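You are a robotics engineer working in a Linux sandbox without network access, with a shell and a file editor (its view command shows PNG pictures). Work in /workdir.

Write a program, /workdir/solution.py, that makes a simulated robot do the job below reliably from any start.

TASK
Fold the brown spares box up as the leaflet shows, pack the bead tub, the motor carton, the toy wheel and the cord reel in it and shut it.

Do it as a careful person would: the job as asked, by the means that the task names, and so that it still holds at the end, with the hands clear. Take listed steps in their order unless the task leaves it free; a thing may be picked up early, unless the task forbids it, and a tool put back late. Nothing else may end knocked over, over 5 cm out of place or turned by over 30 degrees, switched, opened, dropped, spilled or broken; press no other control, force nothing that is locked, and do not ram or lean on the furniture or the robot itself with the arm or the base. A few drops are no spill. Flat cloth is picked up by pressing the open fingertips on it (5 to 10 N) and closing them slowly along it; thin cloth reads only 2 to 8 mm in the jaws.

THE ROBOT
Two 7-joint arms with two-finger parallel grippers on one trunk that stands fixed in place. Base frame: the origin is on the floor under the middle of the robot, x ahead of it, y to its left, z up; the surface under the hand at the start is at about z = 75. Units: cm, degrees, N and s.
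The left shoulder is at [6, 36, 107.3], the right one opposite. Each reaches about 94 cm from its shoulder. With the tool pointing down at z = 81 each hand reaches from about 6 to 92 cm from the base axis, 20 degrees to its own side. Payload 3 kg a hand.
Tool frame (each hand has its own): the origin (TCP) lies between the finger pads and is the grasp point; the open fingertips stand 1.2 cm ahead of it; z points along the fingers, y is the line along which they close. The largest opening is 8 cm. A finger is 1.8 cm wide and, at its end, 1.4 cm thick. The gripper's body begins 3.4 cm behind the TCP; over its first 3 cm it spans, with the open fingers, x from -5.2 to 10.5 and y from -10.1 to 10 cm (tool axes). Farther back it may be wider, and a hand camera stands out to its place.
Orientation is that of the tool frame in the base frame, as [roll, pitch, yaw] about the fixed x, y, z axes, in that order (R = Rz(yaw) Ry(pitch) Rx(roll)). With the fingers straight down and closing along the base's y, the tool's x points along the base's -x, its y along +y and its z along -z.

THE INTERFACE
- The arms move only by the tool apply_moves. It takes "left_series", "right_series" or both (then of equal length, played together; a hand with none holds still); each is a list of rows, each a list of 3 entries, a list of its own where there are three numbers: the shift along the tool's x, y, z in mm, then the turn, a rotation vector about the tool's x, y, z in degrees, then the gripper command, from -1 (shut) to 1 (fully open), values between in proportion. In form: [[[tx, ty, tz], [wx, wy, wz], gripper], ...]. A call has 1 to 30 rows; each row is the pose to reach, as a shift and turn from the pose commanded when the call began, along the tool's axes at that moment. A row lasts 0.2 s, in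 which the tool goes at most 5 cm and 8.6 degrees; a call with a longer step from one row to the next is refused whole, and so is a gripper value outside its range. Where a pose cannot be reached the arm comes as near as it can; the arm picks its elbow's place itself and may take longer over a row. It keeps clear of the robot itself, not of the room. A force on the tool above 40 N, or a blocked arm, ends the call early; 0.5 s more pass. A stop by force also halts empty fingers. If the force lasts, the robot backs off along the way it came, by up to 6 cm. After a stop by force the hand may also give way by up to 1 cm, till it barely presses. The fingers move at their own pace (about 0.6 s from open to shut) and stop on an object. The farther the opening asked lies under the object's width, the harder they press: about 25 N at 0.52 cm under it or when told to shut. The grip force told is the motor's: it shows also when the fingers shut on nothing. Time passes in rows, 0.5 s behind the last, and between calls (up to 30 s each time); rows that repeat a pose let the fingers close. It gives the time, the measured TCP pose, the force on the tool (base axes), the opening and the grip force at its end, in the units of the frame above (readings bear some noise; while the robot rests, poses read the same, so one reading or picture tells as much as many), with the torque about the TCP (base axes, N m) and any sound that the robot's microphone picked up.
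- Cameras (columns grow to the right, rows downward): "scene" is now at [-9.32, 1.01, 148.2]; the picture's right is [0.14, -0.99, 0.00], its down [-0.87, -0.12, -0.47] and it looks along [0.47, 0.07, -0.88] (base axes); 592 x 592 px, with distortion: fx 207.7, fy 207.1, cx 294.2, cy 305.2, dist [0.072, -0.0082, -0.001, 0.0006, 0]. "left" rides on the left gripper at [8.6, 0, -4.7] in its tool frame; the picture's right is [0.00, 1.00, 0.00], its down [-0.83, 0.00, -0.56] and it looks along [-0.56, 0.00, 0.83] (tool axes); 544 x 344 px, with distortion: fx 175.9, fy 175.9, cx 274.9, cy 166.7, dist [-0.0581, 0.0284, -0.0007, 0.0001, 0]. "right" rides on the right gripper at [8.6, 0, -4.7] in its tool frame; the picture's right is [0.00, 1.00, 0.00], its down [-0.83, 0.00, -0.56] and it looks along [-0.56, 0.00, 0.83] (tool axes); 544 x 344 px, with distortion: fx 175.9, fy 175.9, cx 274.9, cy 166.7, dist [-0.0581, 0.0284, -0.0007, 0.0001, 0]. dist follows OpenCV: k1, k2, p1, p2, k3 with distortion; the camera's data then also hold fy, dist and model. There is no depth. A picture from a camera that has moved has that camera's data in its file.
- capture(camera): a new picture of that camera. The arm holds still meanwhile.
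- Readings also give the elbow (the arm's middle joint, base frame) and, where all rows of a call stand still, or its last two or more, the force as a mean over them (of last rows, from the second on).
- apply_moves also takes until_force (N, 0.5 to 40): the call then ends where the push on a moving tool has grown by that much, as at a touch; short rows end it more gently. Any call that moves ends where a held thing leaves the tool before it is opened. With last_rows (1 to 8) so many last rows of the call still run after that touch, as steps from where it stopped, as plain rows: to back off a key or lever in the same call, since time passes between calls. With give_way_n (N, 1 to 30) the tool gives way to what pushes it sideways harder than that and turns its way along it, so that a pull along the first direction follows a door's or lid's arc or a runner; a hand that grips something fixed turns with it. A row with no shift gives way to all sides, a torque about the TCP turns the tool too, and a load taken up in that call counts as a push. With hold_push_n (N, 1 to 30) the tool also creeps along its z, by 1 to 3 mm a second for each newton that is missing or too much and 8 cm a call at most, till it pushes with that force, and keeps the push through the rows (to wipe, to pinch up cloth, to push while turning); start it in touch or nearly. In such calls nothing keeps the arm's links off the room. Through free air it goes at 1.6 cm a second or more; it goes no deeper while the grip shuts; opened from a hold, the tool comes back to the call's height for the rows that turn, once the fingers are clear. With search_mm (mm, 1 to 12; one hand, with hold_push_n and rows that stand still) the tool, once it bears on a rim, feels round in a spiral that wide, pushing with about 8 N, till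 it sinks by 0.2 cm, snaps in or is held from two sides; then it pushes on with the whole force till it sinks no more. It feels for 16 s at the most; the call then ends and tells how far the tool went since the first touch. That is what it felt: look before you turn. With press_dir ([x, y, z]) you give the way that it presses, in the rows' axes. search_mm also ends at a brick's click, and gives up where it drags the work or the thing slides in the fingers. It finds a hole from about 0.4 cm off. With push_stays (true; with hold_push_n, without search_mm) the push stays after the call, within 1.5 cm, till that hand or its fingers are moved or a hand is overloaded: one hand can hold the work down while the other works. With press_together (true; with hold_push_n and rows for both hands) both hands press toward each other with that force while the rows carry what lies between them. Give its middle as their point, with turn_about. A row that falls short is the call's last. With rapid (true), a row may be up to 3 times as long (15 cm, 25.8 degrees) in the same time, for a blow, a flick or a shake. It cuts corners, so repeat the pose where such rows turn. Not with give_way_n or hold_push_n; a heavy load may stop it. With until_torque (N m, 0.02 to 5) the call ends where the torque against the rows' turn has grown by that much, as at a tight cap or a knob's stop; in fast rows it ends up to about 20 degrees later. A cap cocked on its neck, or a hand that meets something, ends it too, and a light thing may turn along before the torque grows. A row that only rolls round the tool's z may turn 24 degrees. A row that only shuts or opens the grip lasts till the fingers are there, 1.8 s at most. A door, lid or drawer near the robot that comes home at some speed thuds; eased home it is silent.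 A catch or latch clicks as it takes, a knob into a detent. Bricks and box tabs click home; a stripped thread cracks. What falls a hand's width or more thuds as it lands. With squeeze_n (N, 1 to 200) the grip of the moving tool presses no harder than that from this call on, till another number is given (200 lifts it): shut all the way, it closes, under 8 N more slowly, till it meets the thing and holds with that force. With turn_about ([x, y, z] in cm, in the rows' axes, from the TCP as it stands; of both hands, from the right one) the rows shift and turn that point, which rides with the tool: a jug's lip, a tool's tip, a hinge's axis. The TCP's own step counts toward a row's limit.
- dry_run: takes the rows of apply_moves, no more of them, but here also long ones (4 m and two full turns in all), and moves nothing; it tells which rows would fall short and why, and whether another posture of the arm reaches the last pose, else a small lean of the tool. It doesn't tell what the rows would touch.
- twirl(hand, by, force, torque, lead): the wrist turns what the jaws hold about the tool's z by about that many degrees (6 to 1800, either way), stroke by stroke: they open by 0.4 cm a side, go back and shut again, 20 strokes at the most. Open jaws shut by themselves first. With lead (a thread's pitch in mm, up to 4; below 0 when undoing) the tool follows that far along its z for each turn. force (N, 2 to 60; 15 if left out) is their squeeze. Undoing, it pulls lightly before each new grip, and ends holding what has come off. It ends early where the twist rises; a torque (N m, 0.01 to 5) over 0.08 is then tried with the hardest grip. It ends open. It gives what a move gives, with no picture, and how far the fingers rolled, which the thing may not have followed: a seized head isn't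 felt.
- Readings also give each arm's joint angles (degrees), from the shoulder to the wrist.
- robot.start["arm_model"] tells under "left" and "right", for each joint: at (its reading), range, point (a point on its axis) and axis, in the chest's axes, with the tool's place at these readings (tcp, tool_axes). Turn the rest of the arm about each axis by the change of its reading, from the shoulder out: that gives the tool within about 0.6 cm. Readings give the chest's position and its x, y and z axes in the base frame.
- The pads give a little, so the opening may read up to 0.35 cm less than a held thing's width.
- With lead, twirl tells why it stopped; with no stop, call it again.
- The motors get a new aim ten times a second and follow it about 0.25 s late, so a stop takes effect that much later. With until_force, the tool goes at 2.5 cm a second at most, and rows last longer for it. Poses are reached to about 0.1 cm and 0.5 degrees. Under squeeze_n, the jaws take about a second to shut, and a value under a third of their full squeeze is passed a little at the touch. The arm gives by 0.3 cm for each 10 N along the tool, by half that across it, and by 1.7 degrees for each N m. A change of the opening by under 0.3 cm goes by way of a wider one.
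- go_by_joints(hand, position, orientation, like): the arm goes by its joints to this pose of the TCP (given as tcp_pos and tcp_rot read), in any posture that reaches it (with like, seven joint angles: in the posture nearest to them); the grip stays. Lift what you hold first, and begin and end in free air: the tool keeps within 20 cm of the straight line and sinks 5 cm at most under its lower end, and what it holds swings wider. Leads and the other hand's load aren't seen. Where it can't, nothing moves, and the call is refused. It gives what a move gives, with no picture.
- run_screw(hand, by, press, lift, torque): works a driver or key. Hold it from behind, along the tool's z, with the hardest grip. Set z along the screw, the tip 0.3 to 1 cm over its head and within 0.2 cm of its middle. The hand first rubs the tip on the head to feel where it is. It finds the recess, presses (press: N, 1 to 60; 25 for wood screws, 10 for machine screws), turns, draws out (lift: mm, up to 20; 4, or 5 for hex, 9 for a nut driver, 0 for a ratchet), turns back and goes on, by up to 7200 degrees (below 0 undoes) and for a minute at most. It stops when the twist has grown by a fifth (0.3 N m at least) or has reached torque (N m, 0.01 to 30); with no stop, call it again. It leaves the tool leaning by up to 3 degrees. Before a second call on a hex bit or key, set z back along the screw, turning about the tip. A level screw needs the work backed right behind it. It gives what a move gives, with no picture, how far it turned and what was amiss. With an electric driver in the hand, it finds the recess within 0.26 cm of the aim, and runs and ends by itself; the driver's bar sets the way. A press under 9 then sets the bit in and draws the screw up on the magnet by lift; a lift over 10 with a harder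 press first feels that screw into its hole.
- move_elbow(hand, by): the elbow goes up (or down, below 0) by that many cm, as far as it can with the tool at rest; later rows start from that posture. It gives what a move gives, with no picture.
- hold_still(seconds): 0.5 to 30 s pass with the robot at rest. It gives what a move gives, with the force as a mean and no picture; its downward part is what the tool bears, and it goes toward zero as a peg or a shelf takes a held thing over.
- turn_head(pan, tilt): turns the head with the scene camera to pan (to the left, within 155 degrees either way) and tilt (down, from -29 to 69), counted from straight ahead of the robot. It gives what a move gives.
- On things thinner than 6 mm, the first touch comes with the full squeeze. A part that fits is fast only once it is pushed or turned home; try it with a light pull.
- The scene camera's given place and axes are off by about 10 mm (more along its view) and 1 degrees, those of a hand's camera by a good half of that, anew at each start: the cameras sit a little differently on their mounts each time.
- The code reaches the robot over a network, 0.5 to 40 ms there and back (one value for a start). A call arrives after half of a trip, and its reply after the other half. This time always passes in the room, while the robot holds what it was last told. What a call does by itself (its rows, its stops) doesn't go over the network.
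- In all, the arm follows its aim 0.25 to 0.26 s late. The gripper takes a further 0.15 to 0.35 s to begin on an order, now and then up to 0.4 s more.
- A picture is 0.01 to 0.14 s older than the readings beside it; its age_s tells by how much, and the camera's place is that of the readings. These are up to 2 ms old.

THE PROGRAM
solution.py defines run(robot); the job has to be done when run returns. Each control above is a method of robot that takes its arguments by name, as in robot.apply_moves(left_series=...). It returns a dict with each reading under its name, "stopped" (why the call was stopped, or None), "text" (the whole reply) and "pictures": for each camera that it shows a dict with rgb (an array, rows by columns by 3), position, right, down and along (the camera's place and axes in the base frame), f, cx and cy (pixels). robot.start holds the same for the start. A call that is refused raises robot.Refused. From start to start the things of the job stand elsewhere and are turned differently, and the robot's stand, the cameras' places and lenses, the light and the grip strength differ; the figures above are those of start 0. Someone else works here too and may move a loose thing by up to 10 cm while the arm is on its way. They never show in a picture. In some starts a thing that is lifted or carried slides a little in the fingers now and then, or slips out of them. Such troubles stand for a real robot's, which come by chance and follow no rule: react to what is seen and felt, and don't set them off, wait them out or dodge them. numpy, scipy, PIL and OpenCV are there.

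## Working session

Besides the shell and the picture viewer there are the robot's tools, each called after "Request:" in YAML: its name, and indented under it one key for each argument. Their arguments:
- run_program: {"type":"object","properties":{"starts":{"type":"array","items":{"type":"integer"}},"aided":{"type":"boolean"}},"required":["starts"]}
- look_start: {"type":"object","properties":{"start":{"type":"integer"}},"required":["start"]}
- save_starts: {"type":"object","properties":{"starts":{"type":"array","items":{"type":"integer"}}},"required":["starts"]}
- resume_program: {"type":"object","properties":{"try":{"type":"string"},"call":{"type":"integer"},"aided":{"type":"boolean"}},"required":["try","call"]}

Start 0 reads:
t: 0.0
left_tcp_pos: [42.81, 29.22, 101.81]
left_tcp_rot: [-180.0, 0.0, 180.0]
left_ft_force: [0.4, 0.0, 0.2]
left_wrist_torque: [0.0, -0.02, 0.02]
left_width: 7.96
left_gripper_force: 0.1
left_joint angles: [5.2, -27.0, 5.3, 154.2, 3.0, 52.8, 8.1]
left_elbow: [-0.83, 36.02, 139.18]
right_tcp_pos: [52.14, -16.66, 102.48]
right_tcp_rot: [180.0, 0.0, 180.0]
right_ft_force: [0.3, -0.2, 0.2]
right_wrist_torque: [-0.04, 0.03, -0.02]
right_width: 7.99
right_gripper_force: 0.0
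right_joint angles: [17.8, -5.0, 4.9, 131.6, 0.5, 53.4, 22.4]
right_elbow: [10.78, -33.94, 139.41]
chest position: [-0.0, -0.01, 107.28]
chest axes: [[1.0, 0.0, 0.0], [0.0, 1.0, 0.0], [0.0, 0.0, 1.0]]
head pan, tilt: [8.1, 62.0]
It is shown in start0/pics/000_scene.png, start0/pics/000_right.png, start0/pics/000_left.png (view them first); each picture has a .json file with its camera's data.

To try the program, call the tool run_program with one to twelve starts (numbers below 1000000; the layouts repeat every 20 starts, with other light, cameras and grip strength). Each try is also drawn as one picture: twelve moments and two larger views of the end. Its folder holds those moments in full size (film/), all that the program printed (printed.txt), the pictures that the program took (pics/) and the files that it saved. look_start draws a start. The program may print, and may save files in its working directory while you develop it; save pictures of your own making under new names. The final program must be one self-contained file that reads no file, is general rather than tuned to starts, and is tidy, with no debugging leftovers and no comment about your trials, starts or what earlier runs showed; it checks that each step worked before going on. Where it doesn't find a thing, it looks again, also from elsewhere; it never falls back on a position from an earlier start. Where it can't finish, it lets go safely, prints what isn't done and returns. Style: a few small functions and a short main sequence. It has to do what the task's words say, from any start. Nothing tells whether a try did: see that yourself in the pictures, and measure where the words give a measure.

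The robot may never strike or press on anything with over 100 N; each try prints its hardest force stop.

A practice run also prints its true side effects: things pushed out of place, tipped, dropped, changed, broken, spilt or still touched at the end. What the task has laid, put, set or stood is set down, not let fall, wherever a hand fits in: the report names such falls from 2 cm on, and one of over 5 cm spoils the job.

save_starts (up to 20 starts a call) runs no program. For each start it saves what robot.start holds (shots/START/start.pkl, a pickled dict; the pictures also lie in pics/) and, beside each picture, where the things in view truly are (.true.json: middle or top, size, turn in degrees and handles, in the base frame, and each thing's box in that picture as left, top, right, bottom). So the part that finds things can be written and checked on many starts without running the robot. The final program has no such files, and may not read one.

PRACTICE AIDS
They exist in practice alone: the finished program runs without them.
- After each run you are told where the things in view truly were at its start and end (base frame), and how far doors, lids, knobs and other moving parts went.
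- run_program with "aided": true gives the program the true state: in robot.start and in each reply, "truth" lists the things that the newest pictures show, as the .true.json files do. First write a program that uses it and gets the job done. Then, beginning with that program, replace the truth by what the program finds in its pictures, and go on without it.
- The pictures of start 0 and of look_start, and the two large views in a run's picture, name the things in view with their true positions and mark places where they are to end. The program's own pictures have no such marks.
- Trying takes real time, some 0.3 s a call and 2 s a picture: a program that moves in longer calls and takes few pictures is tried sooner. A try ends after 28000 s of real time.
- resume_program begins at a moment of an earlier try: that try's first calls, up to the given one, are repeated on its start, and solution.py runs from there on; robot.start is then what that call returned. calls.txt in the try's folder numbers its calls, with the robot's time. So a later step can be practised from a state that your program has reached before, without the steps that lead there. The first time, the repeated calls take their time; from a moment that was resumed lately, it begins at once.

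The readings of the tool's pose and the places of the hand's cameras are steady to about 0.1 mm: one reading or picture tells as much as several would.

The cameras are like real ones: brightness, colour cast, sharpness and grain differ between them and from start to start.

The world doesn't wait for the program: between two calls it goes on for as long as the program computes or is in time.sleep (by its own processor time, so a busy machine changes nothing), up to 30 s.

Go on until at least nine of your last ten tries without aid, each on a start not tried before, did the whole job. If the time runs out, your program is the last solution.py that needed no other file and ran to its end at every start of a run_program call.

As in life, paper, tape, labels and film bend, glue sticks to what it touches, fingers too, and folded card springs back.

```bash
cd /workdir; ls -laR . | head -50; cat start0/pics/*.json; nproc; free -g; python3 -V
```

```text
.:
total 16
drwxr-xr-x  4 agent agent 4096 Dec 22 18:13 .
drwxr-xr-x 22 root  root  4096 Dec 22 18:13 ..
drwxr-xr-x  2 agent agent 4096 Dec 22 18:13 pics
drwxr-xr-x  3 agent agent 4096 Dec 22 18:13 start0

./pics:
total 8
drwxr-xr-x 2 agent agent 4096 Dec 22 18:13 .
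drwxr-xr-x 4 agent agent 4096 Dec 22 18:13 ..

./start0:
total 12
drwxr-xr-x 3 agent agent 4096 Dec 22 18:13 .
drwxr-xr-x 4 agent agent 4096 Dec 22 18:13 ..
drwxr-xr-x 2 agent agent 4096 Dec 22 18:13 pics

./start0/pics:
total 916
drwxr-xr-x 2 agent agent   4096 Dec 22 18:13 .
drwxr-xr-x 3 agent agent   4096 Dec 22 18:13 ..
-rw-r--r-- 1 agent agent    272 Jan  1  1970 000_left.json
-rw-r--r-- 1 agent agent 243801 Jan  1  1970 000_left.png
-rw-r--r-- 1 agent agent    269 Jan  1  1970 000_right.json
-rw-r--r-- 1 agent agent 236358 Jan  1  1970 000_right.png
-rw-r--r-- 1 agent agent    269 Jan  1  1970 000_scene.json
-rw-r--r-- 1 agent agent 433554 Jan  1  1970 000_scene.png
{"position": [34.25, 29.24, 106.58], "right": [-0.0008, 1.0, 0.0004], "down": [0.8268, 0.0004, 0.5625], "along": [0.5625, 0.0007, -0.8268], "f": 175.9, "cx": 274.9, "cy": 166.7, "fy": 175.9, "dist": [-0.0581, 0.0284, -0.0007, 0.0001, 0], "model": "radial", "age_s": 0.029}{"position": [43.59, -16.6, 107.25], "right": [-0.0004, 1.0, 0.0005], "down": [0.8269, 0.0, 0.5624], "along": [0.5624, 0.0007, -0.8269], "f": 175.9, "cx": 274.9, "cy": 166.7, "fy": 175.9, "dist": [-0.0581, 0.0284, -0.0007, 0.0001, 0], "model": "radial", "age_s": 0.049}{"position": [-9.32, 1.01, 148.2], "right": [0.1415, -0.9899, 0.0], "down": [-0.8738, -0.1249, -0.47], "along": [0.4652, 0.0665, -0.8827], "f": 207.7, "cx": 294.2, "cy": 305.2, "fy": 207.1, "dist": [0.072, -0.0082, -0.001, 0.0006, 0], "model": "radial", "age_s": 0.033}2
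               total        used        free      shared  buff/cache   available
Mem:               3           0           3           0           0           3
Swap:              0           0           0
Python 3.13.15
```

View /workdir/start0/pics/000_scene.png

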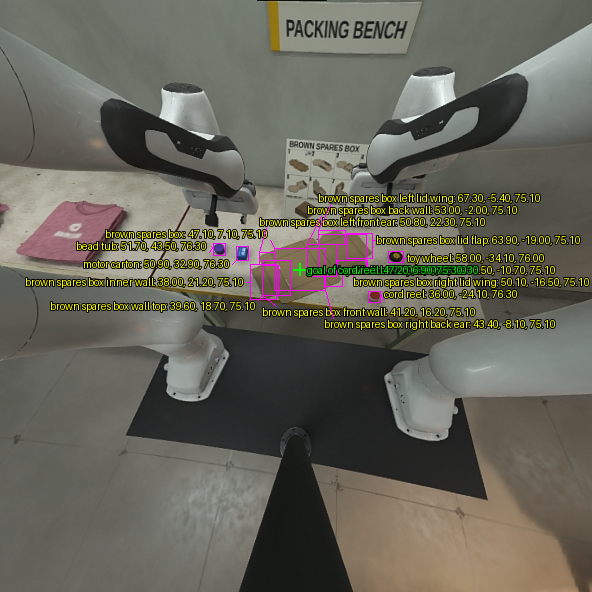

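View /workdir/start0/pics/000_right.png

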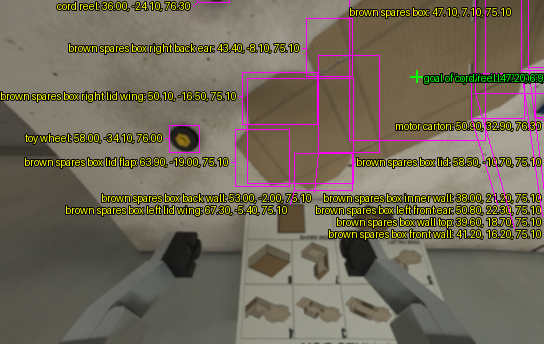

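View /workdir/start0/pics/000_left.png

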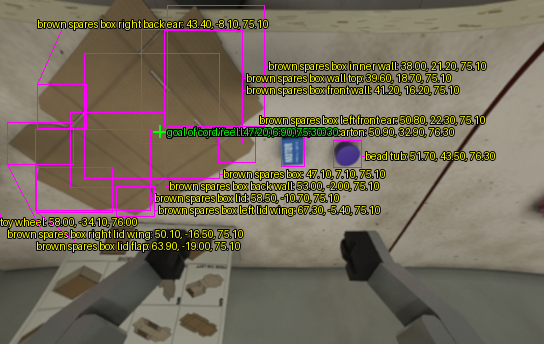

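Request:
save_starts:
  starts: [0,1,2,3,4,5,6,7,8,9,10,11,12,13,14,15,16,17,18,19]

```text
shots/0: start.pkl, pics/000_scene.true.json, pics/000_right.true.json, pics/000_left.true.json
shots/1: start.pkl, pics/000_scene.true.json, pics/000_right.true.json, pics/000_left.true.json
shots/2: start.pkl, pics/000_scene.true.json, pics/000_right.true.json, pics/000_left.true.json
shots/3: start.pkl, pics/000_scene.true.json, pics/000_right.true.json, pics/000_left.true.json
shots/4: start.pkl, pics/000_scene.true.json, pics/000_right.true.json, pics/000_left.true.json
shots/5: start.pkl, pics/000_scene.true.json, pics/000_right.true.json, pics/000_left.true.json
shots/6: start.pkl, pics/000_scene.true.json, pics/000_right.true.json, pics/000_left.true.json
shots/7: start.pkl, pics/000_scene.true.json, pics/000_right.true.json, pics/000_left.true.json
shots/8: start.pkl, pics/000_scene.true.json, pics/000_right.true.json, pics/000_left.true.json
shots/9: start.pkl, pics/000_scene.true.json, pics/000_right.true.json, pics/000_left.true.json
shots/10: start.pkl, pics/000_scene.true.json, pics/000_right.true.json, pics/000_left.true.json
shots/11: start.pkl, pics/000_scene.true.json, pics/000_right.true.json, pics/000_left.true.json
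shots/12: start.pkl, pics/000_scene.true.json, pics/000_right.true.json, pics/000_left.true.json
shots/13: start.pkl, pics/000_scene.true.json, pics/000_right.true.json, pics/000_left.true.json
shots/14: start.pkl, pics/000_scene.true.json, pics/000_right.true.json, pics/000_left.true.json
shots/15: start.pkl, pics/000_scene.true.json, pics/000_right.true.json, pics/000_left.true.json
shots/16: start.pkl, pics/000_scene.true.json, pics/000_right.true.json, pics/000_left.true.json
shots/17: start.pkl, pics/000_scene.true.json, pics/000_right.true.json, pics/000_left.true.json
shots/18: start.pkl, pics/000_scene.true.json, pics/000_right.true.json, pics/000_left.true.json
shots/19: start.pkl, pics/000_scene.true.json, pics/000_right.true.json, pics/000_left.true.json
```

```bash
cd /workdir; ls -R shots/0; cat shots/0/pics/000_scene.true.json; python3 -c "
import pickle
d=pickle.load(open('shots/0/start.pkl','rb'))
for k,v in d.items():
    if k=='pictures': print({c:list(p.keys()) for c,p in v.items()})
    else: print(k,v)
"; pip list 2>/dev/null
```

```text
shots/0:
pics
start.pkl

shots/0/pics:
000_left.json
000_left.png
000_left.true.json
000_right.json
000_right.png
000_right.true.json
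000_scene.json
000_scene.png
000_scene.true.json
{"time_s": 0.0, "things": [{"name": "brown spares box", "centre": [47.1, 7.1, 75.1], "size": [17.3, 16.3, 0.3], "yaw": -147.0, "tilt": 0, "foot_top_z": [75.0, 75.3], "box": [274, 248, 325, 290]}, {"name": "bead tub", "centre": [51.7, 43.5, 76.3], "size": [4.6, 4.6, 2.6], "yaw": 126.0, "tilt": 0, "foot_top_z": [75.0, 77.6], "box": [213, 243, 225, 255]}, {"name": "brown spares box inside", "top": [47.2, 6.9, 75.3], "size": [14.6, 12.6], "yaw": -147.0}, {"name": "motor carton", "centre": [50.9, 32.9, 76.3], "size": [5.6, 4.0, 2.6], "yaw": -175.0, "tilt": 0, "foot_top_z": [75.0, 77.6], "box": [236, 246, 248, 260]}, {"name": "toy wheel", "centre": [58.0, -34.1, 76.0], "size": [5.4, 5.4, 2.0], "yaw": 43.0, "tilt": 0, "foot_top_z": [75.0, 77.0], "box": [388, 251, 403, 262]}, {"name": "cord reel", "centre": [36.0, -24.1, 76.3], "size": [3.8, 3.8, 2.6], "yaw": 169.0, "tilt": 0, "foot_top_z": [75.0, 77.6], "box": [368, 291, 380, 302]}, {"name": "brown spares box right lid wing", "centre": [50.1, -16.5, 75.1], "handles": [[49.4, -18.4, 75.1]], "moves": "turns", "axis": [-0.54, 0.84, 0.0], "pivot": [51.6, -15.1, 75.1], "now": 0.0, "shut_open": [90.0, 0.0], "box": [337, 260, 367, 274]}, {"name": "brown spares box inner wall", "centre": [38.0, 21.2, 75.1], "handles": [[37.1, 22.7, 75.1]], "moves": "turns", "axis": [0.84, 0.54, 0.0], "pivot": [39.5, 19.0, 75.1], "now": -0.0, "shut_open": [90.0, 0.0], "box": [250, 264, 276, 299]}, {"name": "brown spares box left front ear", "centre": [50.8, 22.3, 75.1], "handles": [[48.7, 23.6, 75.1]], "moves": "turns", "axis": [0.84, 0.54, 0.0], "pivot": [52.4, 19.8, 75.1], "now": -0.0, "shut_open": [90.0, 0.0], "box": [259, 252, 274, 264]}, {"name": "brown spares box lid", "centre": [58.5, -10.7, 75.1],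 "moves": "turns", "axis": [-0.84, -0.54, 0.0], "pivot": [54.4, -4.2, 75.1], "now": 0.0, "shut_open": [90.0, 0.0], "box": [318, 234, 366, 271]}, {"name": "brown spares box wall top", "centre": [39.6, 18.7, 75.1], "moves": "turns", "axis": [0.84, 0.54, 0.0], "pivot": [39.8, 18.4, 75.1], "now": -0.0, "shut_open": [90.0, 0.0], "box": [262, 265, 278, 295]}, {"name": "brown spares box front wall", "centre": [41.2, 16.2, 75.1], "moves": "turns", "axis": [0.84, 0.54, 0.0], "pivot": [42.7, 14.0, 75.1], "now": -0.0, "shut_open": [90.0, 0.0], "box": [262, 260, 290, 295]}, {"name": "brown spares box lid flap", "centre": [63.9, -19.0, 75.1], "handles": [[64.7, -20.2, 75.1]], "moves": "turns", "axis": [-0.84, -0.54, 0.0], "pivot": [62.7, -17.1, 75.1], "now": 0.0, "shut_open": [90.0, 0.0], "box": [347, 233, 372, 258]}, {"name": "brown spares box right back ear", "centre": [43.4, -8.1, 75.1], "handles": [[45.0, -9.7, 75.1]], "moves": "turns", "axis": [-0.84, -0.54, 0.0], "pivot": [41.8, -5.6, 75.1], "now": 0.0, "shut_open": [90.0, 0.0], "box": [324, 272, 342, 286]}, {"name": "brown spares box back wall", "centre": [53.0, -2.0, 75.1], "moves": "turns", "axis": [-0.84, -0.54, 0.0], "pivot": [51.5, 0.2, 75.1], "now": -0.0, "shut_open": [90.0, 0.0], "box": [307, 244, 336, 276]}, {"name": "brown spares box left lid wing", "centre": [67.3, -5.4, 75.1], "handles": [[69.4, -5.6, 75.1]], "moves": "turns", "axis": [0.54, -0.84, 0.0], "pivot": [65.4, -6.2, 75.1], "now": 0.0, "shut_open": [90.0, 0.0], "box": [318, 230, 345, 244]}]}stopped None
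text t: 0.0
left_tcp_pos: [42.81, 29.22, 101.81]
left_tcp_rot: [-180.0, 0.0, 180.0]
left_ft_force: [0.4, 0.0, 0.2]
left_wrist_torque: [0.0, -0.02, 0.02]
left_width: 7.96
left_gripper_force: 0.1
left_joint angles: [5.2, -27.0, 5.3, 154.2, 3.0, 52.8, 8.1]
left_elbow: [-0.83, 36.02, 139.18]
right_tcp_pos: [52.14, -16.66, 102.48]
right_tcp_rot: [180.0, 0.0, 180.0]
right_ft_force: [0.3, -0.2, 0.2]
right_wrist_torque: [-0.04, 0.03, -0.02]
right_width: 7.99
right_gripper_force: 0.0
right_joint angles: [17.8, -5.0, 4.9, 131.6, 0.5, 53.4, 22.4]
right_elbow: [10.78, -33.94, 139.41]
chest position: [-0.0, -0.01, 107.28]
chest axes: [[1.0, 0.0, 0.0], [0.0, 1.0, 0.0], [0.0, 0.0, 1.0]]
head pan, tilt: [8.1, 62.0]
t 0.0
left_tcp_pos [42.81, 29.22, 101.81]
left_tcp_rot [-180.0, 0.0, 180.0]
left_ft_force [0.4, 0.0, 0.2]
left_wrist_torque [0.0, -0.02, 0.02]
left_width 7.96
left_gripper_force 0.1
left_joint angles [5.2, -27.0, 5.3, 154.2, 3.0, 52.8, 8.1]
left_elbow [-0.83, 36.02, 139.18]
right_tcp_pos [52.14, -16.66, 102.48]
right_tcp_rot [180.0, 0.0, 180.0]
right_ft_force [0.3, -0.2, 0.2]
right_wrist_torque [-0.04, 0.03, -0.02]
right_width 7.99
right_gripper_force 0.0
right_joint angles [17.8, -5.0, 4.9, 131.6, 0.5, 53.4, 22.4]
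right_elbow [10.78, -33.94, 139.41]
chest position [-0.0, -0.01, 107.28]
chest axes [[1.0, 0.0, 0.0], [0.0, 1.0, 0.0], [0.0, 0.0, 1.0]]
head pan, tilt [8.1, 62.0]
{'scene': ['position', 'right', 'down', 'along', 'f', 'cx', 'cy', 'fy', 'dist', 'model', 'age_s', 'rgb'], 'right': ['position', 'right', 'down', 'along', 'f', 'cx', 'cy', 'fy', 'dist', 'model', 'age_s', 'rgb'], 'left': ['position', 'right', 'down', 'along', 'f', 'cx', 'cy', 'fy', 'dist', 'model', 'age_s', 'rgb']}
arm_model {'left': {'at': [5.21, -27.0, 5.27, 154.15, 3.0, 52.79, 8.09], 'range': [[-164.0, 164.0], [-99.0, 99.0], [-164.0, 164.0], [6.0, 174.0], [-164.0, 164.0], [-33.0, 179.0], [-209.0, 119.0]], 'point': [[6.0, 36.0, 0.0], [6.0, 36.0, 0.0], [-8.29, 37.3, 28.16], [-1.07, 35.88, 31.89], [34.08, 30.45, 15.22], [34.08, 30.45, 15.22], [42.79, 29.21, 4.52]], 'axis': [[0.0, 0.0, -1.0], [0.0907, 0.9959, 0.0], [0.4521, -0.0412, -0.891], [0.1719, 0.9842, 0.0417], [-0.7884, 0.112, 0.6048], [0.1407, 0.9901, 0.0], [0.0001, 0.0, 1.0]], 'slides': [False, False, False, False, False, False, False], 'tcp': [42.79, 29.21, -5.48], 'tool_axes': [[-1.0, -0.0001, 0.0001], [-0.0001, 1.0, 0.0], [-0.0001, 0.0, -1.0]]}, 'right': {'at': [17.84, -4.96, 4.86, 131.56, 0.53, 53.37, 22.37], 'range': [[-164.0, 164.0], [-99.0, 99.0], [-164.0, 164.0], [6.0, 174.0], [-164.0, 164.0], [-33.0, 179.0], [-209.0, 119.0]], 'point': [[6.0, -36.0, 0.0], [6.0, -36.0, 0.0], [3.4, -36.84, 31.48], [10.98, -33.66, 32.19], [44.0, -19.99, 15.9], [44.0, -19.99, 15.9], [52.14, -16.64, 5.2]], 'axis': [[0.0, 0.0, 1.0], [-0.3063, 0.9519, 0.0], [-0.0822, -0.0265, 0.9963], [-0.3856, 0.9226, -0.0073], [0.7422, 0.3055, -0.5966], [-0.3806, 0.9248, 0.0001], [0.0, 0.0001, -1.0]], 'slides': [False, False, False, False, False, False, False], 'tcp': [52.14, -16.64, -4.8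], 'tool_axes': [[-1.0, 0.0, 0.0], [0.0, 1.0, 0.0001], [0.0, 0.0001, -1.0]]}}
```

Request:
look_start:
  start: 1

```text
t: 0.0
left_tcp_pos: [51.98, 26.11, 109.09]
left_tcp_rot: [-180.0, 0.0, 180.0]
left_ft_force: [0.1, 0.2, 0.9]
left_wrist_torque: [0.01, 0.02, -0.02]
left_width: 8.0
left_gripper_force: 0.0
left_joint angles: [6.8, -14.1, 5.0, 131.2, 1.4, 62.9, 11.1]
left_elbow: [6.29, 35.41, 139.8]
right_tcp_pos: [52.63, -15.29, 105.17]
right_tcp_rot: [-180.0, 0.0, -180.0]
right_ft_force: [-0.2, 0.3, -0.2]
right_wrist_torque: [0.0, 0.01, 0.03]
right_width: 8.02
right_gripper_force: 0.1
right_joint angles: [18.7, -5.1, 5.1, 127.6, 0.5, 57.6, 23.5]
right_elbow: [10.97, -33.55, 139.48]
chest position: [-0.01, -0.01, 107.31]
chest axes: [[1.0, 0.0004, 0.0], [-0.0004, 1.0, 0.0], [0.0, 0.0, 1.0]]
head pan, tilt: [-0.3, 49.0]
pictures: runs/002_start1/pics/000_scene.png, runs/002_start1/pics/000_right.png, runs/002_start1/pics/000_left.png
```

```bash
cd /workdir; mkdir -p v; python3 -c "
import pickle,cv2,numpy as np
ims=[]
for s in range(20):
    d=pickle.load(open(f'shots/{s}/start.pkl','rb'))
    im=d['pictures']['scene']['rgb']
    print(s,im.shape,d['head pan, tilt'],d['pictures']['scene']['position'],d['pictures']['scene']['f'],d['pictures']['left']['rgb'].shape,d['pictures']['left']['f'],d['left_tcp_pos'],d['right_tcp_pos'])
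d=pickle.load(open(f'shots/0/start.pkl','rb'))
for c in ['left','right']:
    im=d['pictures'][c]['rgb']
    cv2.imwrite(f'v/s0_{c}.png',cv2.resize(im[::-1,::-1,::-1],None,fx=2.5,fy=2.5,interpolation=cv2.INTER_CUBIC))
im=d['pictures']['scene']['rgb'][120:330,190:430]
cv2.imwrite(f'v/s0_scene.png',cv2.resize(im[:,:,::-1],None,fx=5,fy=5,interpolation=cv2.INTER_CUBIC))
"
python3 - <<'E'
import json,glob
for s in range(20):
    T={}
    for c in ['scene','left','right']:
        for t in json.load(open(f'/workdir/shots/{s}/pics/000_{c}.true.json'))['things']: T[t['name']]=t
    print(s,len(T))
    for n,t in T.items():
        if 'size' in t: print('   ',n,t.get('centre',t.get('top')),t['size'],t['yaw'])
E
```

```text
0 (592, 592, 3) [8.1, 62.0] [ -9.32   1.01 148.2 ] 207.7 (344, 544, 3) 175.9 [42.81, 29.22, 101.81] [52.14, -16.66, 102.48]
1 (592, 592, 3) [-0.3, 49.0] [-7.6100e+00 -5.0000e-02  1.5001e+02] 239.0 (344, 544, 3) 175.9 [51.98, 26.11, 109.09] [52.63, -15.29, 105.17]
2 (592, 592, 3) [0.8, 57.4] [-8.6400e+00  1.2000e-01  1.4879e+02] 297.6 (344, 544, 3) 175.9 [64.01, 26.47, 106.15] [61.32, -18.48, 101.98]
3 (592, 592, 3) [-3.9, 49.2] [ -7.67  -0.6  149.97] 226.6 (344, 544, 3) 175.9 [65.23, 18.9, 102.2] [51.56, -25.14, 107.02]
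4 (592, 592, 3) [-6.6, 47.0] [ -7.46  -1.03 150.32] 236.3 (344, 544, 3) 175.9 [56.46, 18.87, 107.96] [46.71, -26.77, 100.99]
5 (592, 592, 3) [-8.9, 48.3] [ -7.65  -1.36 150.12] 221.6 (344, 544, 3) 175.9 [62.41, 21.24, 108.75] [44.0, -27.63, 101.45]
6 (592, 592, 3) [-3.6, 39.6] [ -6.73  -0.62 151.52] 235.5 (344, 544, 3) 175.9 [51.82, 15.65, 107.41] [46.2, -24.23, 103.77]
7 (592, 592, 3) [2.4, 36.5] [ -6.47   0.41 152.06] 296.9 (344, 544, 3) 175.9 [56.42, 32.75, 103.73] [61.44, -18.27, 106.81]
8 (592, 592, 3) [-4.5, 49.3] [ -7.68  -0.7  149.96] 215.5 (344, 544, 3) 175.9 [63.67, 16.87, 105.37] [51.84, -28.66, 100.41]
9 (592, 592, 3) [-6.0, 43.5] [ -7.11  -0.98 150.88] 266.1 (344, 544, 3) 175.9 [55.45, 14.03, 103.05] [45.69, -31.39, 100.9]
10 (592, 592, 3) [1.7, 50.6] [ -7.8    0.25 149.77] 220.2 (344, 544, 3) 175.9 [53.01, 24.27, 103.34] [52.21, -27.42, 104.47]
11 (592, 592, 3) [-1.0, 58.0] [-8.7100e+00 -1.4000e-01  1.4871e+02] 237.7 (344, 544, 3) 175.9 [50.31, 15.99, 107.58] [59.12, -33.77, 98.98]
12 (592, 592, 3) [9.2, 56.8] [ -8.66   1.24 148.87] 251.0 (344, 544, 3) 175.9 [58.18, 35.99, 103.96] [66.23, -19.78, 102.05]
13 (592, 592, 3) [3.7, 53.6] [ -8.16   0.53 149.33] 216.4 (344, 544, 3) 175.9 [47.39, 27.55, 104.79] [63.0, -17.62, 99.01]
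14 (592, 592, 3) [0.6, 52.9] [-8.0700e+00  8.0000e-02  1.4942e+02] 249.6 (344, 544, 3) 175.9 [57.47, 28.1, 99.95] [57.6, -17.55, 105.99]
15 (592, 592, 3) [-1.3, 47.0] [ -7.41  -0.21 150.31] 215.5 (344, 544, 3) 175.9 [48.81, 18.54, 101.61] [63.82, -23.24, 105.92]
16 (592, 592, 3) [2.2, 54.1] [ -8.21   0.32 149.26] 223.7 (344, 544, 3) 175.9 [58.87, 28.43, 101.6] [63.39, -25.0, 99.31]
17 (592, 592, 3) [-0.5, 51.5] [-7.9000e+00 -8.0000e-02  1.4963e+02] 243.7 (344, 544, 3) 175.9 [44.39, 32.95, 108.44] [65.95, -15.97, 98.93]
18 (592, 592, 3) [6.0, 52.6] [ -8.07   0.87 149.47] 226.2 (344, 544, 3) 175.9 [52.98, 30.53, 102.91] [50.74, -12.9, 108.73]
19 (592, 592, 3) [-1.4, 54.5] [ -8.26  -0.19 149.2 ] 264.0 (344, 544, 3) 175.9 [58.9, 32.35, 103.83] [57.45, -25.28, 103.73]
0 16
    brown spares box [47.1, 7.1, 75.1] [17.3, 16.3, 0.3] -147.0
    bead tub [51.7, 43.5, 76.3] [4.6, 4.6, 2.6] 126.0
    brown spares box inside [47.2, 6.9, 75.3] [14.6, 12.6] -147.0
    motor carton [50.9, 32.9, 76.3] [5.6, 4.0, 2.6] -175.0
    toy wheel [58.0, -34.1, 76.0] [5.4, 5.4, 2.0] 43.0
    cord reel [36.0, -24.1, 76.3] [3.8, 3.8, 2.6] 169.0
1 16
    brown spares box [58.5, 2.8, 75.1] [17.3, 16.3, 0.3] -167.0
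    bead tub [57.1, 37.4, 76.3] [4.6, 4.6, 2.6] 128.0
    brown spares box inside [58.5, 2.6, 75.3] [14.6, 12.6] -167.0
    motor carton [52.3, 29.3, 76.3] [5.6, 4.0, 2.6] -76.0
    toy wheel [57.1, -35.9, 76.0] [5.4, 5.4, 2.0] -91.0
    cord reel [44.0, -15.3, 76.3] [3.8, 3.8, 2.6] -11.0
2 16
    brown spares box [46.9, 4.8, 75.1] [17.3, 16.3, 0.3] -170.0
    bead tub [47.3, 42.4, 76.3] [4.6, 4.6, 2.6] 158.0
    brown spares box inside [47.0, 4.7, 75.3] [14.6, 12.6] -170.0
    motor carton [33.0, 35.8, 76.3] [5.6, 4.0, 2.6] 28.0
    toy wheel [36.8, -35.6, 76.0] [5.4, 5.4, 2.0] -29.0
    cord reel [55.2, -36.5, 76.3] [3.8, 3.8, 2.6] -41.0
    leaflet [74.2, 9.6, 88.3] [42.0, 19.3, 26.5] -92.0
3 16
    brown spares box [51.9, 2.8, 75.1] [17.3, 16.3, 0.3] -168.0
    bead tub [42.1, 30.0, 76.3] [4.6, 4.6, 2.6] -67.0
    brown spares box inside [52.0, 2.7, 75.3] [14.6, 12.6] -168.0
    motor carton [64.4, 30.9, 76.3] [5.6, 4.0, 2.6] 81.0
    toy wheel [42.1, -33.9, 76.0] [5.4, 5.4, 2.0] 33.0
    cord reel [56.6, -47.5, 76.3] [3.8, 3.8, 2.6] -112.0
    leaflet [87.5, -3.0, 88.3] [42.0, 19.3, 26.5] -90.0
4 16
    brown spares box [57.9, -7.1, 75.1] [17.3, 16.3, 0.3] 162.0
    bead tub [66.2, 34.3, 76.3] [4.6, 4.6, 2.6] -29.0
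    brown spares box inside [57.8, -7.3, 75.3] [14.6, 12.6] 162.0
    motor carton [59.7, 22.5, 76.3] [5.6, 4.0, 2.6] -146.0
    toy wheel [57.2, -47.2, 76.0] [5.4, 5.4, 2.0] 123.0
    cord reel [71.8, -30.8, 76.3] [3.8, 3.8, 2.6] -160.0
5 16
    brown spares box [49.7, -3.9, 75.1] [17.3, 16.3, 0.3] -162.0
    bead tub [48.1, 18.6, 76.3] [4.6, 4.6, 2.6] 165.0
    brown spares box inside [49.8, -4.1, 75.3] [14.6, 12.6] -162.0
    motor carton [46.7, 26.1, 76.3] [5.6, 4.0, 2.6] 7.0
    toy wheel [49.6, -47.7, 76.0] [5.4, 5.4, 2.0] -60.0
    cord reel [43.7, -38.6, 76.3] [3.8, 3.8, 2.6] -106.0
6 16
    brown spares box [54.5, -4.3, 75.1] [17.3, 16.3, 0.3] 1.0
    bead tub [41.4, 32.3, 76.3] [4.6, 4.6, 2.6] 101.0
    brown spares box inside [54.5, -4.1, 75.3] [14.6, 12.6] 1.0
    motor carton [52.9, 41.8, 76.3] [5.6, 4.0, 2.6] -71.0
    toy wheel [65.0, -50.5, 76.0] [5.4, 5.4, 2.0] 40.0
    cord reel [43.4, -37.8, 76.3] [3.8, 3.8, 2.6] 60.0
7 16
    brown spares box [66.9, 10.7, 75.1] [17.3, 16.3, 0.3] 151.0
    bead tub [56.2, 40.5, 76.3] [4.6, 4.6, 2.6] 101.0
    brown spares box inside [66.8, 10.5, 75.3] [14.6, 12.6] 151.0
    motor carton [68.2, 35.6, 76.3] [5.6, 4.0, 2.6] -102.0
    toy wheel [68.1, -34.4, 76.0] [5.4, 5.4, 2.0] -16.0
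    cord reel [73.5, -24.9, 76.3] [3.8, 3.8, 2.6] -109.0
8 16
    brown spares box [50.3, -0.7, 75.1] [17.3, 16.3, 0.3] -162.0
    bead tub [47.4, 36.8, 76.3] [4.6, 4.6, 2.6] 86.0
    brown spares box inside [50.3, -0.9, 75.3] [14.6, 12.6] -162.0
    motor carton [53.0, 29.0, 76.3] [5.6, 4.0, 2.6] 117.0
    toy wheel [63.1, -49.3, 76.0] [5.4, 5.4, 2.0] -92.0
    cord reel [61.7, -37.5, 76.3] [3.8, 3.8, 2.6] 33.0
9 16
    brown spares box [54.7, -4.1, 75.1] [17.3, 16.3, 0.3] -19.0
    bead tub [78.2, 32.5, 76.3] [4.6, 4.6, 2.6] -49.0
    brown spares box inside [54.8, -3.9, 75.3] [14.6, 12.6] -19.0
    motor carton [58.6, 34.1, 76.3] [5.6, 4.0, 2.6] -40.0
    toy wheel [63.2, -55.3, 76.0] [5.4, 5.4, 2.0] 178.0
    cord reel [53.5, -43.9, 76.3] [3.8, 3.8, 2.6] 148.0
10 16
    brown spares box [58.1, 2.8, 75.1] [17.3, 16.3, 0.3] -171.0
    bead tub [45.7, 29.4, 76.3] [4.6, 4.6, 2.6] 27.0
    brown spares box inside [58.1, 2.7, 75.3] [14.6, 12.6] -171.0
    motor carton [57.0, 36.4, 76.3] [5.6, 4.0, 2.6] 45.0
    toy wheel [44.3, -29.3, 76.0] [5.4, 5.4, 2.0] -90.0
    cord reel [62.5, -39.3, 76.3] [3.8, 3.8, 2.6] -102.0
11 16
    brown spares box [55.9, -7.4, 75.1] [17.3, 16.3, 0.3] -18.0
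    bead tub [55.6, 40.2, 76.3] [4.6, 4.6, 2.6] 173.0
    brown spares box inside [55.9, -7.2, 75.3] [14.6, 12.6] -18.0
    motor carton [46.1, 26.1, 76.3] [5.6, 4.0, 2.6] 65.0
    toy wheel [49.9, -43.4, 76.0] [5.4, 5.4, 2.0] -94.0
    cord reel [39.4, -24.0, 76.3] [3.8, 3.8, 2.6] 57.0
12 16
    brown spares box [49.7, 8.2, 75.1] [17.3, 16.3, 0.3] 175.0
    bead tub [48.4, 40.5, 76.3] [4.6, 4.6, 2.6] 13.0
    brown spares box inside [49.7, 8.0, 75.3] [14.6, 12.6] 175.0
    motor carton [35.8, 42.0, 76.3] [5.6, 4.0, 2.6] 74.0
    toy wheel [44.5, -33.2, 76.0] [5.4, 5.4, 2.0] -82.0
    cord reel [37.2, -27.4, 76.3] [3.8, 3.8, 2.6] 156.0
    leaflet [79.8, -4.1, 88.3] [42.0, 19.3, 26.5] -86.0
13 16
    brown spares box [64.6, 3.9, 75.1] [17.3, 16.3, 0.3] -164.0
    bead tub [60.3, 41.7, 76.3] [4.6, 4.6, 2.6] 115.0
    brown spares box inside [64.7, 3.7, 75.3] [14.6, 12.6] -164.0
    motor carton [68.7, 37.8, 76.3] [5.6, 4.0, 2.6] 131.0
    toy wheel [70.2, -40.2, 76.0] [5.4, 5.4, 2.0] 99.0
    cord reel [52.7, -32.7, 76.3] [3.8, 3.8, 2.6] 135.0
14 16
    brown spares box [53.2, 8.8, 75.1] [17.3, 16.3, 0.3] 134.0
    bead tub [43.8, 41.8, 76.3] [4.6, 4.6, 2.6] 68.0
    brown spares box inside [53.0, 8.7, 75.3] [14.6, 12.6] 134.0
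    motor carton [52.9, 38.1, 76.3] [5.6, 4.0, 2.6] 40.0
    toy wheel [41.3, -27.0, 76.0] [5.4, 5.4, 2.0] -117.0
    cord reel [63.8, -29.6, 76.3] [3.8, 3.8, 2.6] 22.0
15 16
    brown spares box [56.1, -0.8, 75.1] [17.3, 16.3, 0.3] -12.0
    bead tub [44.3, 35.6, 76.3] [4.6, 4.6, 2.6] -170.0
    brown spares box inside [56.2, -0.6, 75.3] [14.6, 12.6] -12.0
    motor carton [63.3, 41.2, 76.3] [5.6, 4.0, 2.6] 83.0
    toy wheel [55.9, -28.9, 76.0] [5.4, 5.4, 2.0] 63.0
    cord reel [65.1, -25.2, 76.3] [3.8, 3.8, 2.6] -68.0
16 16
    brown spares box [63.4, 2.2, 75.1] [17.3, 16.3, 0.3] 167.0
    bead tub [49.9, 24.6, 76.3] [4.6, 4.6, 2.6] -30.0
    brown spares box inside [63.4, 2.0, 75.3] [14.6, 12.6] 167.0
    motor carton [78.3, 31.5, 76.3] [5.6, 4.0, 2.6] 30.0
    toy wheel [70.5, -42.5, 76.0] [5.4, 5.4, 2.0] -92.0
    cord reel [60.6, -36.2, 76.3] [3.8, 3.8, 2.6] -94.0
17 16
    brown spares box [45.9, 17.2, 75.1] [17.3, 16.3, 0.3] 169.0
    bead tub [35.6, 41.0, 76.3] [4.6, 4.6, 2.6] 35.0
    brown spares box inside [45.9, 17.0, 75.3] [14.6, 12.6] 169.0
    motor carton [50.2, 48.0, 76.3] [5.6, 4.0, 2.6] 156.0
    toy wheel [42.5, -40.7, 76.0] [5.4, 5.4, 2.0] -53.0
    cord reel [45.4, -24.4, 76.3] [3.8, 3.8, 2.6] -76.0
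    leaflet [77.3, 9.5, 88.3] [42.0, 19.3, 26.5] -87.0
18 16
    brown spares box [62.2, 15.9, 75.1] [17.3, 16.3, 0.3] 132.0
    bead tub [64.9, 44.4, 76.3] [4.6, 4.6, 2.6] 0.0
    brown spares box inside [62.0, 15.7, 75.3] [14.6, 12.6] 132.0
    motor carton [55.4, 48.5, 76.3] [5.6, 4.0, 2.6] -93.0
    toy wheel [60.1, -25.3, 76.0] [5.4, 5.4, 2.0] -37.0
    cord reel [51.5, -35.2, 76.3] [3.8, 3.8, 2.6] -20.0
19 16
    brown spares box [43.0, 5.1, 75.1] [17.3, 16.3, 0.3] 178.0
    bead tub [36.4, 36.9, 76.3] [4.6, 4.6, 2.6] -175.0
    brown spares box inside [43.0, 4.9, 75.3] [14.6, 12.6] 178.0
    motor carton [49.3, 29.8, 76.3] [5.6, 4.0, 2.6] 25.0
    toy wheel [61.5, -30.0, 76.0] [5.4, 5.4, 2.0] -68.0
    cord reel [35.8, -35.2, 76.3] [3.8, 3.8, 2.6] -31.0
    leaflet [73.6, 10.3, 88.3] [42.0, 19.3, 26.5] -100.0
```

View /workdir/v/s0_scene.png

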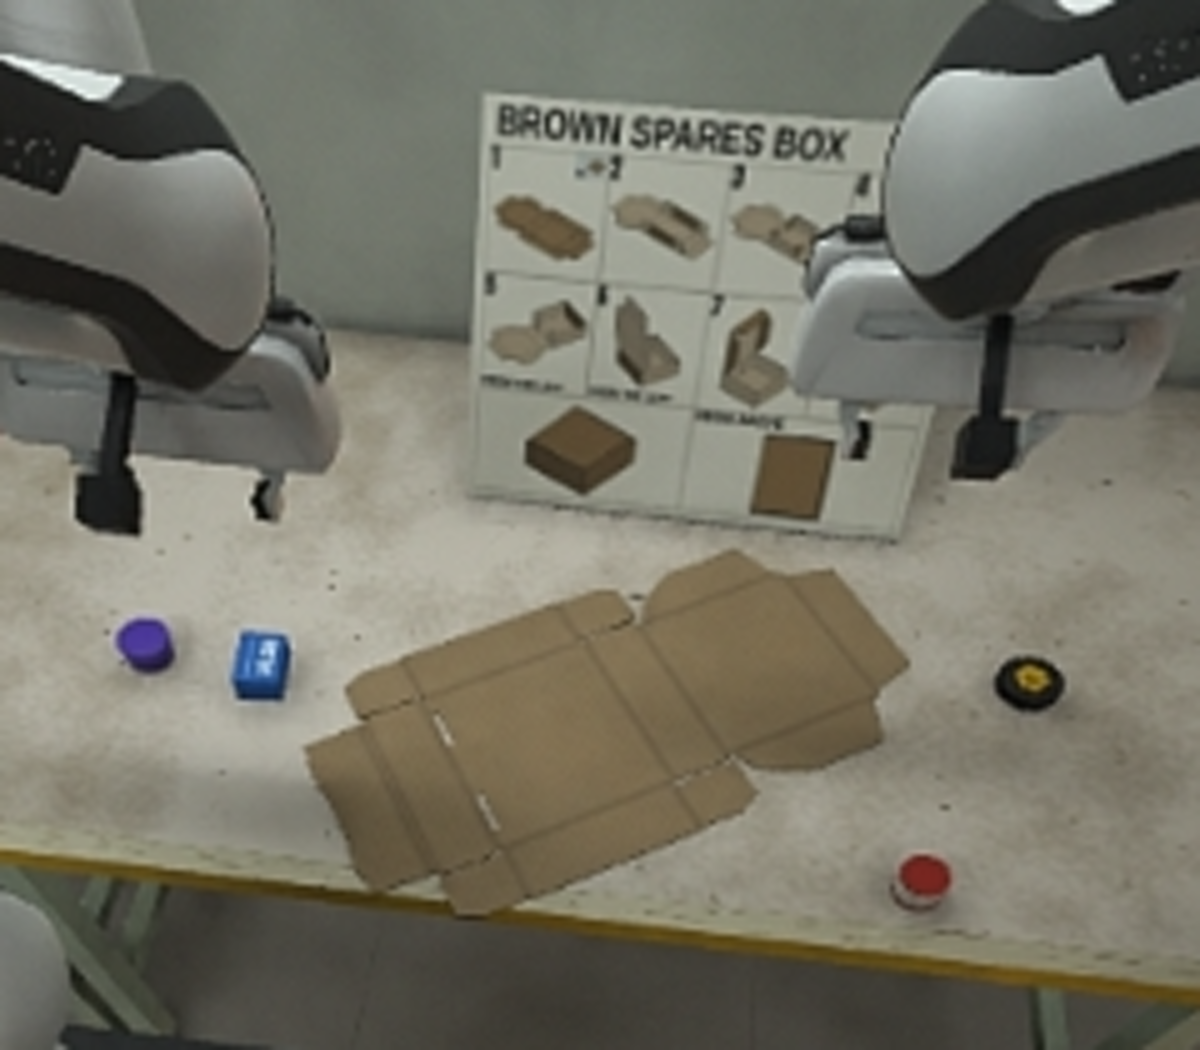

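View /workdir/v/s0_right.png

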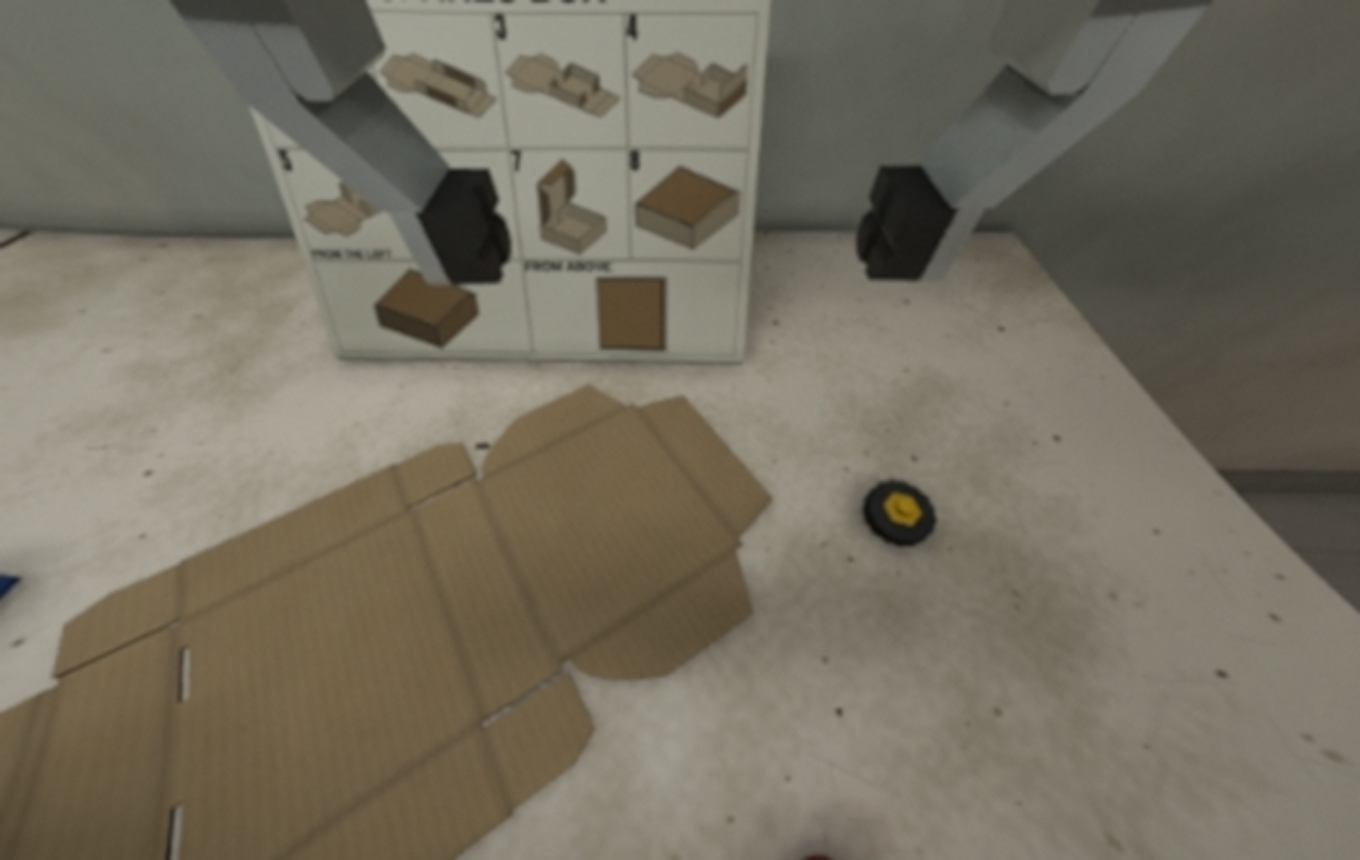

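View /workdir/v/s0_left.png

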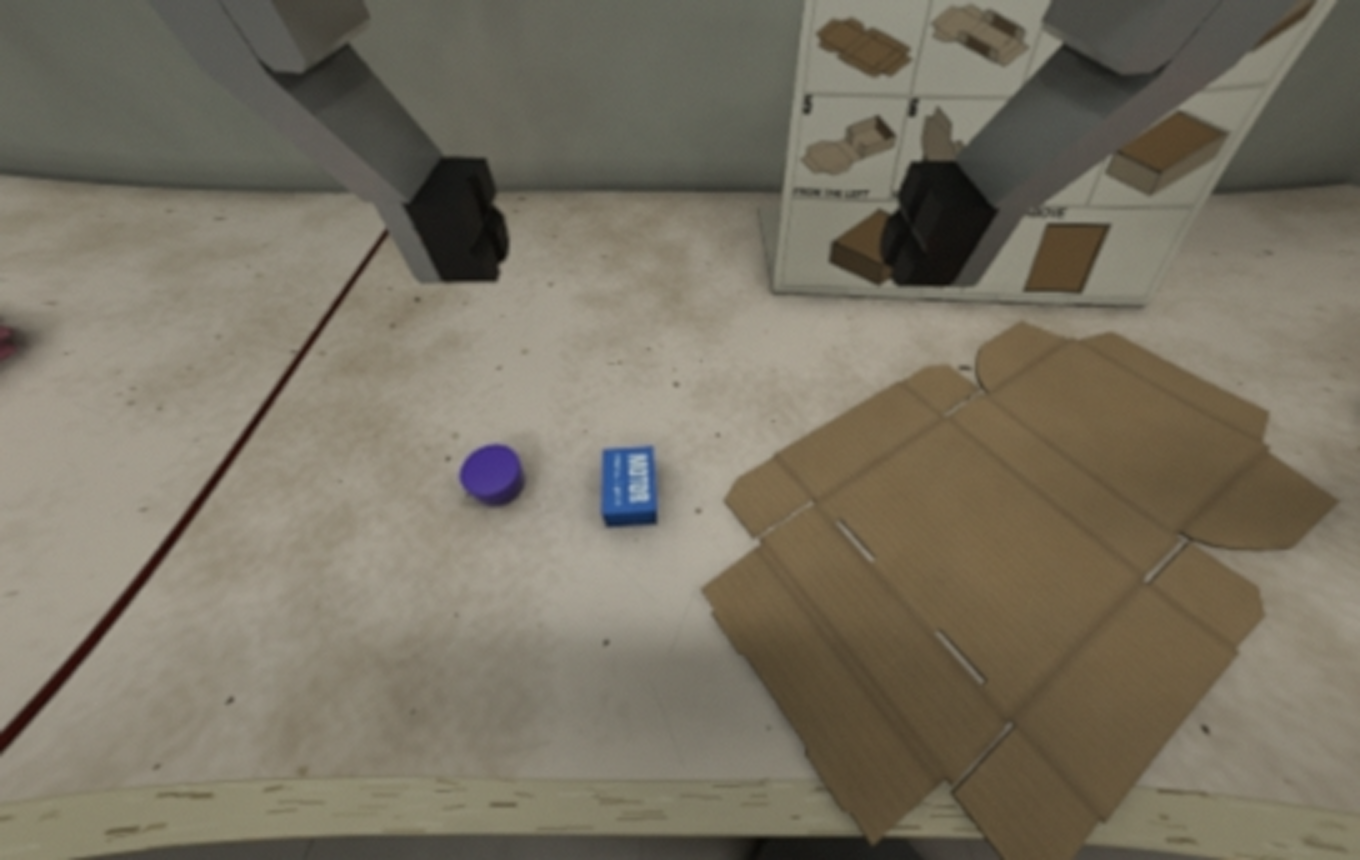

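```bash
cd /workdir; python3 -c "
import pickle,cv2,numpy as np
def proj(p,P):
    d=np.array(P)-p['position']
    x=d@p['right']/(d@p['along']);y=d@p['down']/(d@p['along'])
    r=x*x+y*y;k=p['dist'];s=1+k[0]*r+k[1]*r*r
    return p['cx']+p['f']*x*s,p['cy']+p['fy']*y*s
ims=[]
for s in range(20):
    d=pickle.load(open(f'shots/{s}/start.pkl','rb'))
    p=d['pictures']['scene']
    X,Y=np.meshgrid(np.linspace(110,10,250),np.linspace(80,-80,400),indexing='ij')
    P=np.stack([X,Y,X*0+75],-1)
    u,v=proj(p,P)
    im=cv2.remap(p['rgb'],u.astype('f4'),v.astype('f4'),cv2.INTER_LINEAR)[:,:,::-1].copy()
    cv2.putText(im,str(s),(5,20),0,0.7,(0,255,255),2)
    ims.append(im)
cv2.imwrite('v/all.png',np.vstack([np.hstack(ims[i*4:i*4+4]) for i in range(5)]))
"
cat > solution.py <<'E'
import numpy as np
from scipy.spatial.transform import Rotation as Rot
def run(robot):
    s=robot.start
    for t in s.get('truth',[]): print(t)
    # leaflet close-ups
    def go(hand,pos,R,g=1):
        r=robot.last if hasattr(robot,'last') else s
        return robot.go_by_joints(hand=hand,position=list(pos),orientation=list(Rot.from_matrix(R).as_euler('xyz',degrees=True)))
    D=np.diag([-1.,1,-1])
    R=Rot.from_euler('y',-30,degrees=True).as_matrix()@D
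    for pos in [(68,-13,100),(70,-3,100),(68,-13,92),(68,-3,92),(66,7,92),(68,7,100)]:
        if pos[1]>0: robot.go_by_joints(hand='left',position=[45,40,105],orientation=[180,0,180])
        try:
            r=go('right',pos,R)
            print(r['text'])
            robot.capture(camera='right')
        except Exception as e: print(e)
E
python3 - <<'E'
import json,glob
for s in range(20):
    for c in ['scene','left','right']:
        for t in json.load(open(f'/workdir/shots/{s}/pics/000_{c}.true.json'))['things']:
            if t['name']=='leaflet': print(s,t)
E
```

```text
2 {'name': 'leaflet', 'centre': [74.2, 9.6, 88.3], 'size': [42.0, 19.3, 26.5], 'yaw': -92.0, 'tilt': 0, 'foot_top_z': [75.0, 101.5], 'box': [199, 134, 341, 242]}
2 {'name': 'leaflet', 'centre': [74.2, 9.6, 88.3], 'size': [42.0, 19.3, 26.5], 'yaw': -92.0, 'tilt': 0, 'foot_top_z': [75.0, 101.5], 'box': [-45, 98, 310, 308]}
2 {'name': 'leaflet', 'centre': [74.2, 9.6, 88.3], 'size': [42.0, 19.3, 26.5], 'yaw': -92.0, 'tilt': 0, 'foot_top_z': [75.0, 101.5], 'box': [305, 119, 607, 351]}
3 {'name': 'leaflet', 'centre': [87.5, -3.0, 88.3], 'size': [42.0, 19.3, 26.5], 'yaw': -90.0, 'tilt': 0, 'foot_top_z': [75.0, 101.5], 'box': [240, 203, 332, 276]}
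3 {'name': 'leaflet', 'centre': [87.5, -3.0, 88.3], 'size': [42.0, 19.3, 26.5], 'yaw': -90.0, 'tilt': 0, 'foot_top_z': [75.0, 101.5], 'box': [-47, 165, 272, 345]}
3 {'name': 'leaflet', 'centre': [87.5, -3.0, 88.3], 'size': [42.0, 19.3, 26.5], 'yaw': -90.0, 'tilt': 0, 'foot_top_z': [75.0, 101.5], 'box': [280, 191, 470, 335]}
12 {'name': 'leaflet', 'centre': [79.8, -4.1, 88.3], 'size': [42.0, 19.3, 26.5], 'yaw': -86.0, 'tilt': 0, 'foot_top_z': [75.0, 101.5], 'box': [292, 163, 411, 254]}
12 {'name': 'leaflet', 'centre': [79.8, -4.1, 88.3], 'size': [42.0, 19.3, 26.5], 'yaw': -86.0, 'tilt': 0, 'foot_top_z': [75.0, 101.5], 'box': [-65, 148, 210, 374]}
12 {'name': 'leaflet', 'centre': [79.8, -4.1, 88.3], 'size': [42.0, 19.3, 26.5], 'yaw': -86.0, 'tilt': 0, 'foot_top_z': [75.0, 101.5], 'box': [237, 118, 606, 346]}
17 {'name': 'leaflet', 'centre': [77.3, 9.5, 88.3], 'size': [42.0, 19.3, 26.5], 'yaw': -87.0, 'tilt': 0, 'foot_top_z': [75.0, 101.5], 'box': [206, 188, 318, 271]}
17 {'name': 'leaflet', 'centre': [77.3, 9.5, 88.3], 'size': [42.0, 19.3, 26.5], 'yaw': -87.0, 'tilt': 0, 'foot_top_z': [75.0, 101.5], 'box': [66, 180, 270, 319]}
17 {'name': 'leaflet', 'centre': [77.3, 9.5, 88.3], 'size': [42.0, 19.3, 26.5], 'yaw': -87.0, 'tilt': 0, 'foot_top_z': [75.0, 101.5], 'box': [296, 110, 616, 378]}
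19 {'name': 'leaflet', 'centre': [73.6, 10.3, 88.3], 'size': [42.0, 19.3, 26.5], 'yaw': -100.0, 'tilt': 0, 'foot_top_z': [75.0, 101.5], 'box': [196, 167, 322, 270]}
19 {'name': 'leaflet', 'centre': [73.6, 10.3, 88.3], 'size': [42.0, 19.3, 26.5], 'yaw': -100.0, 'tilt': 0, 'foot_top_z': [75.0, 101.5], 'box': [-60, 110, 277, 360]}
19 {'name': 'leaflet', 'centre': [73.6, 10.3, 88.3], 'size': [42.0, 19.3, 26.5], 'yaw': -100.0, 'tilt': 0, 'foot_top_z': [75.0, 101.5], 'box': [327, 116, 611, 364]}
```

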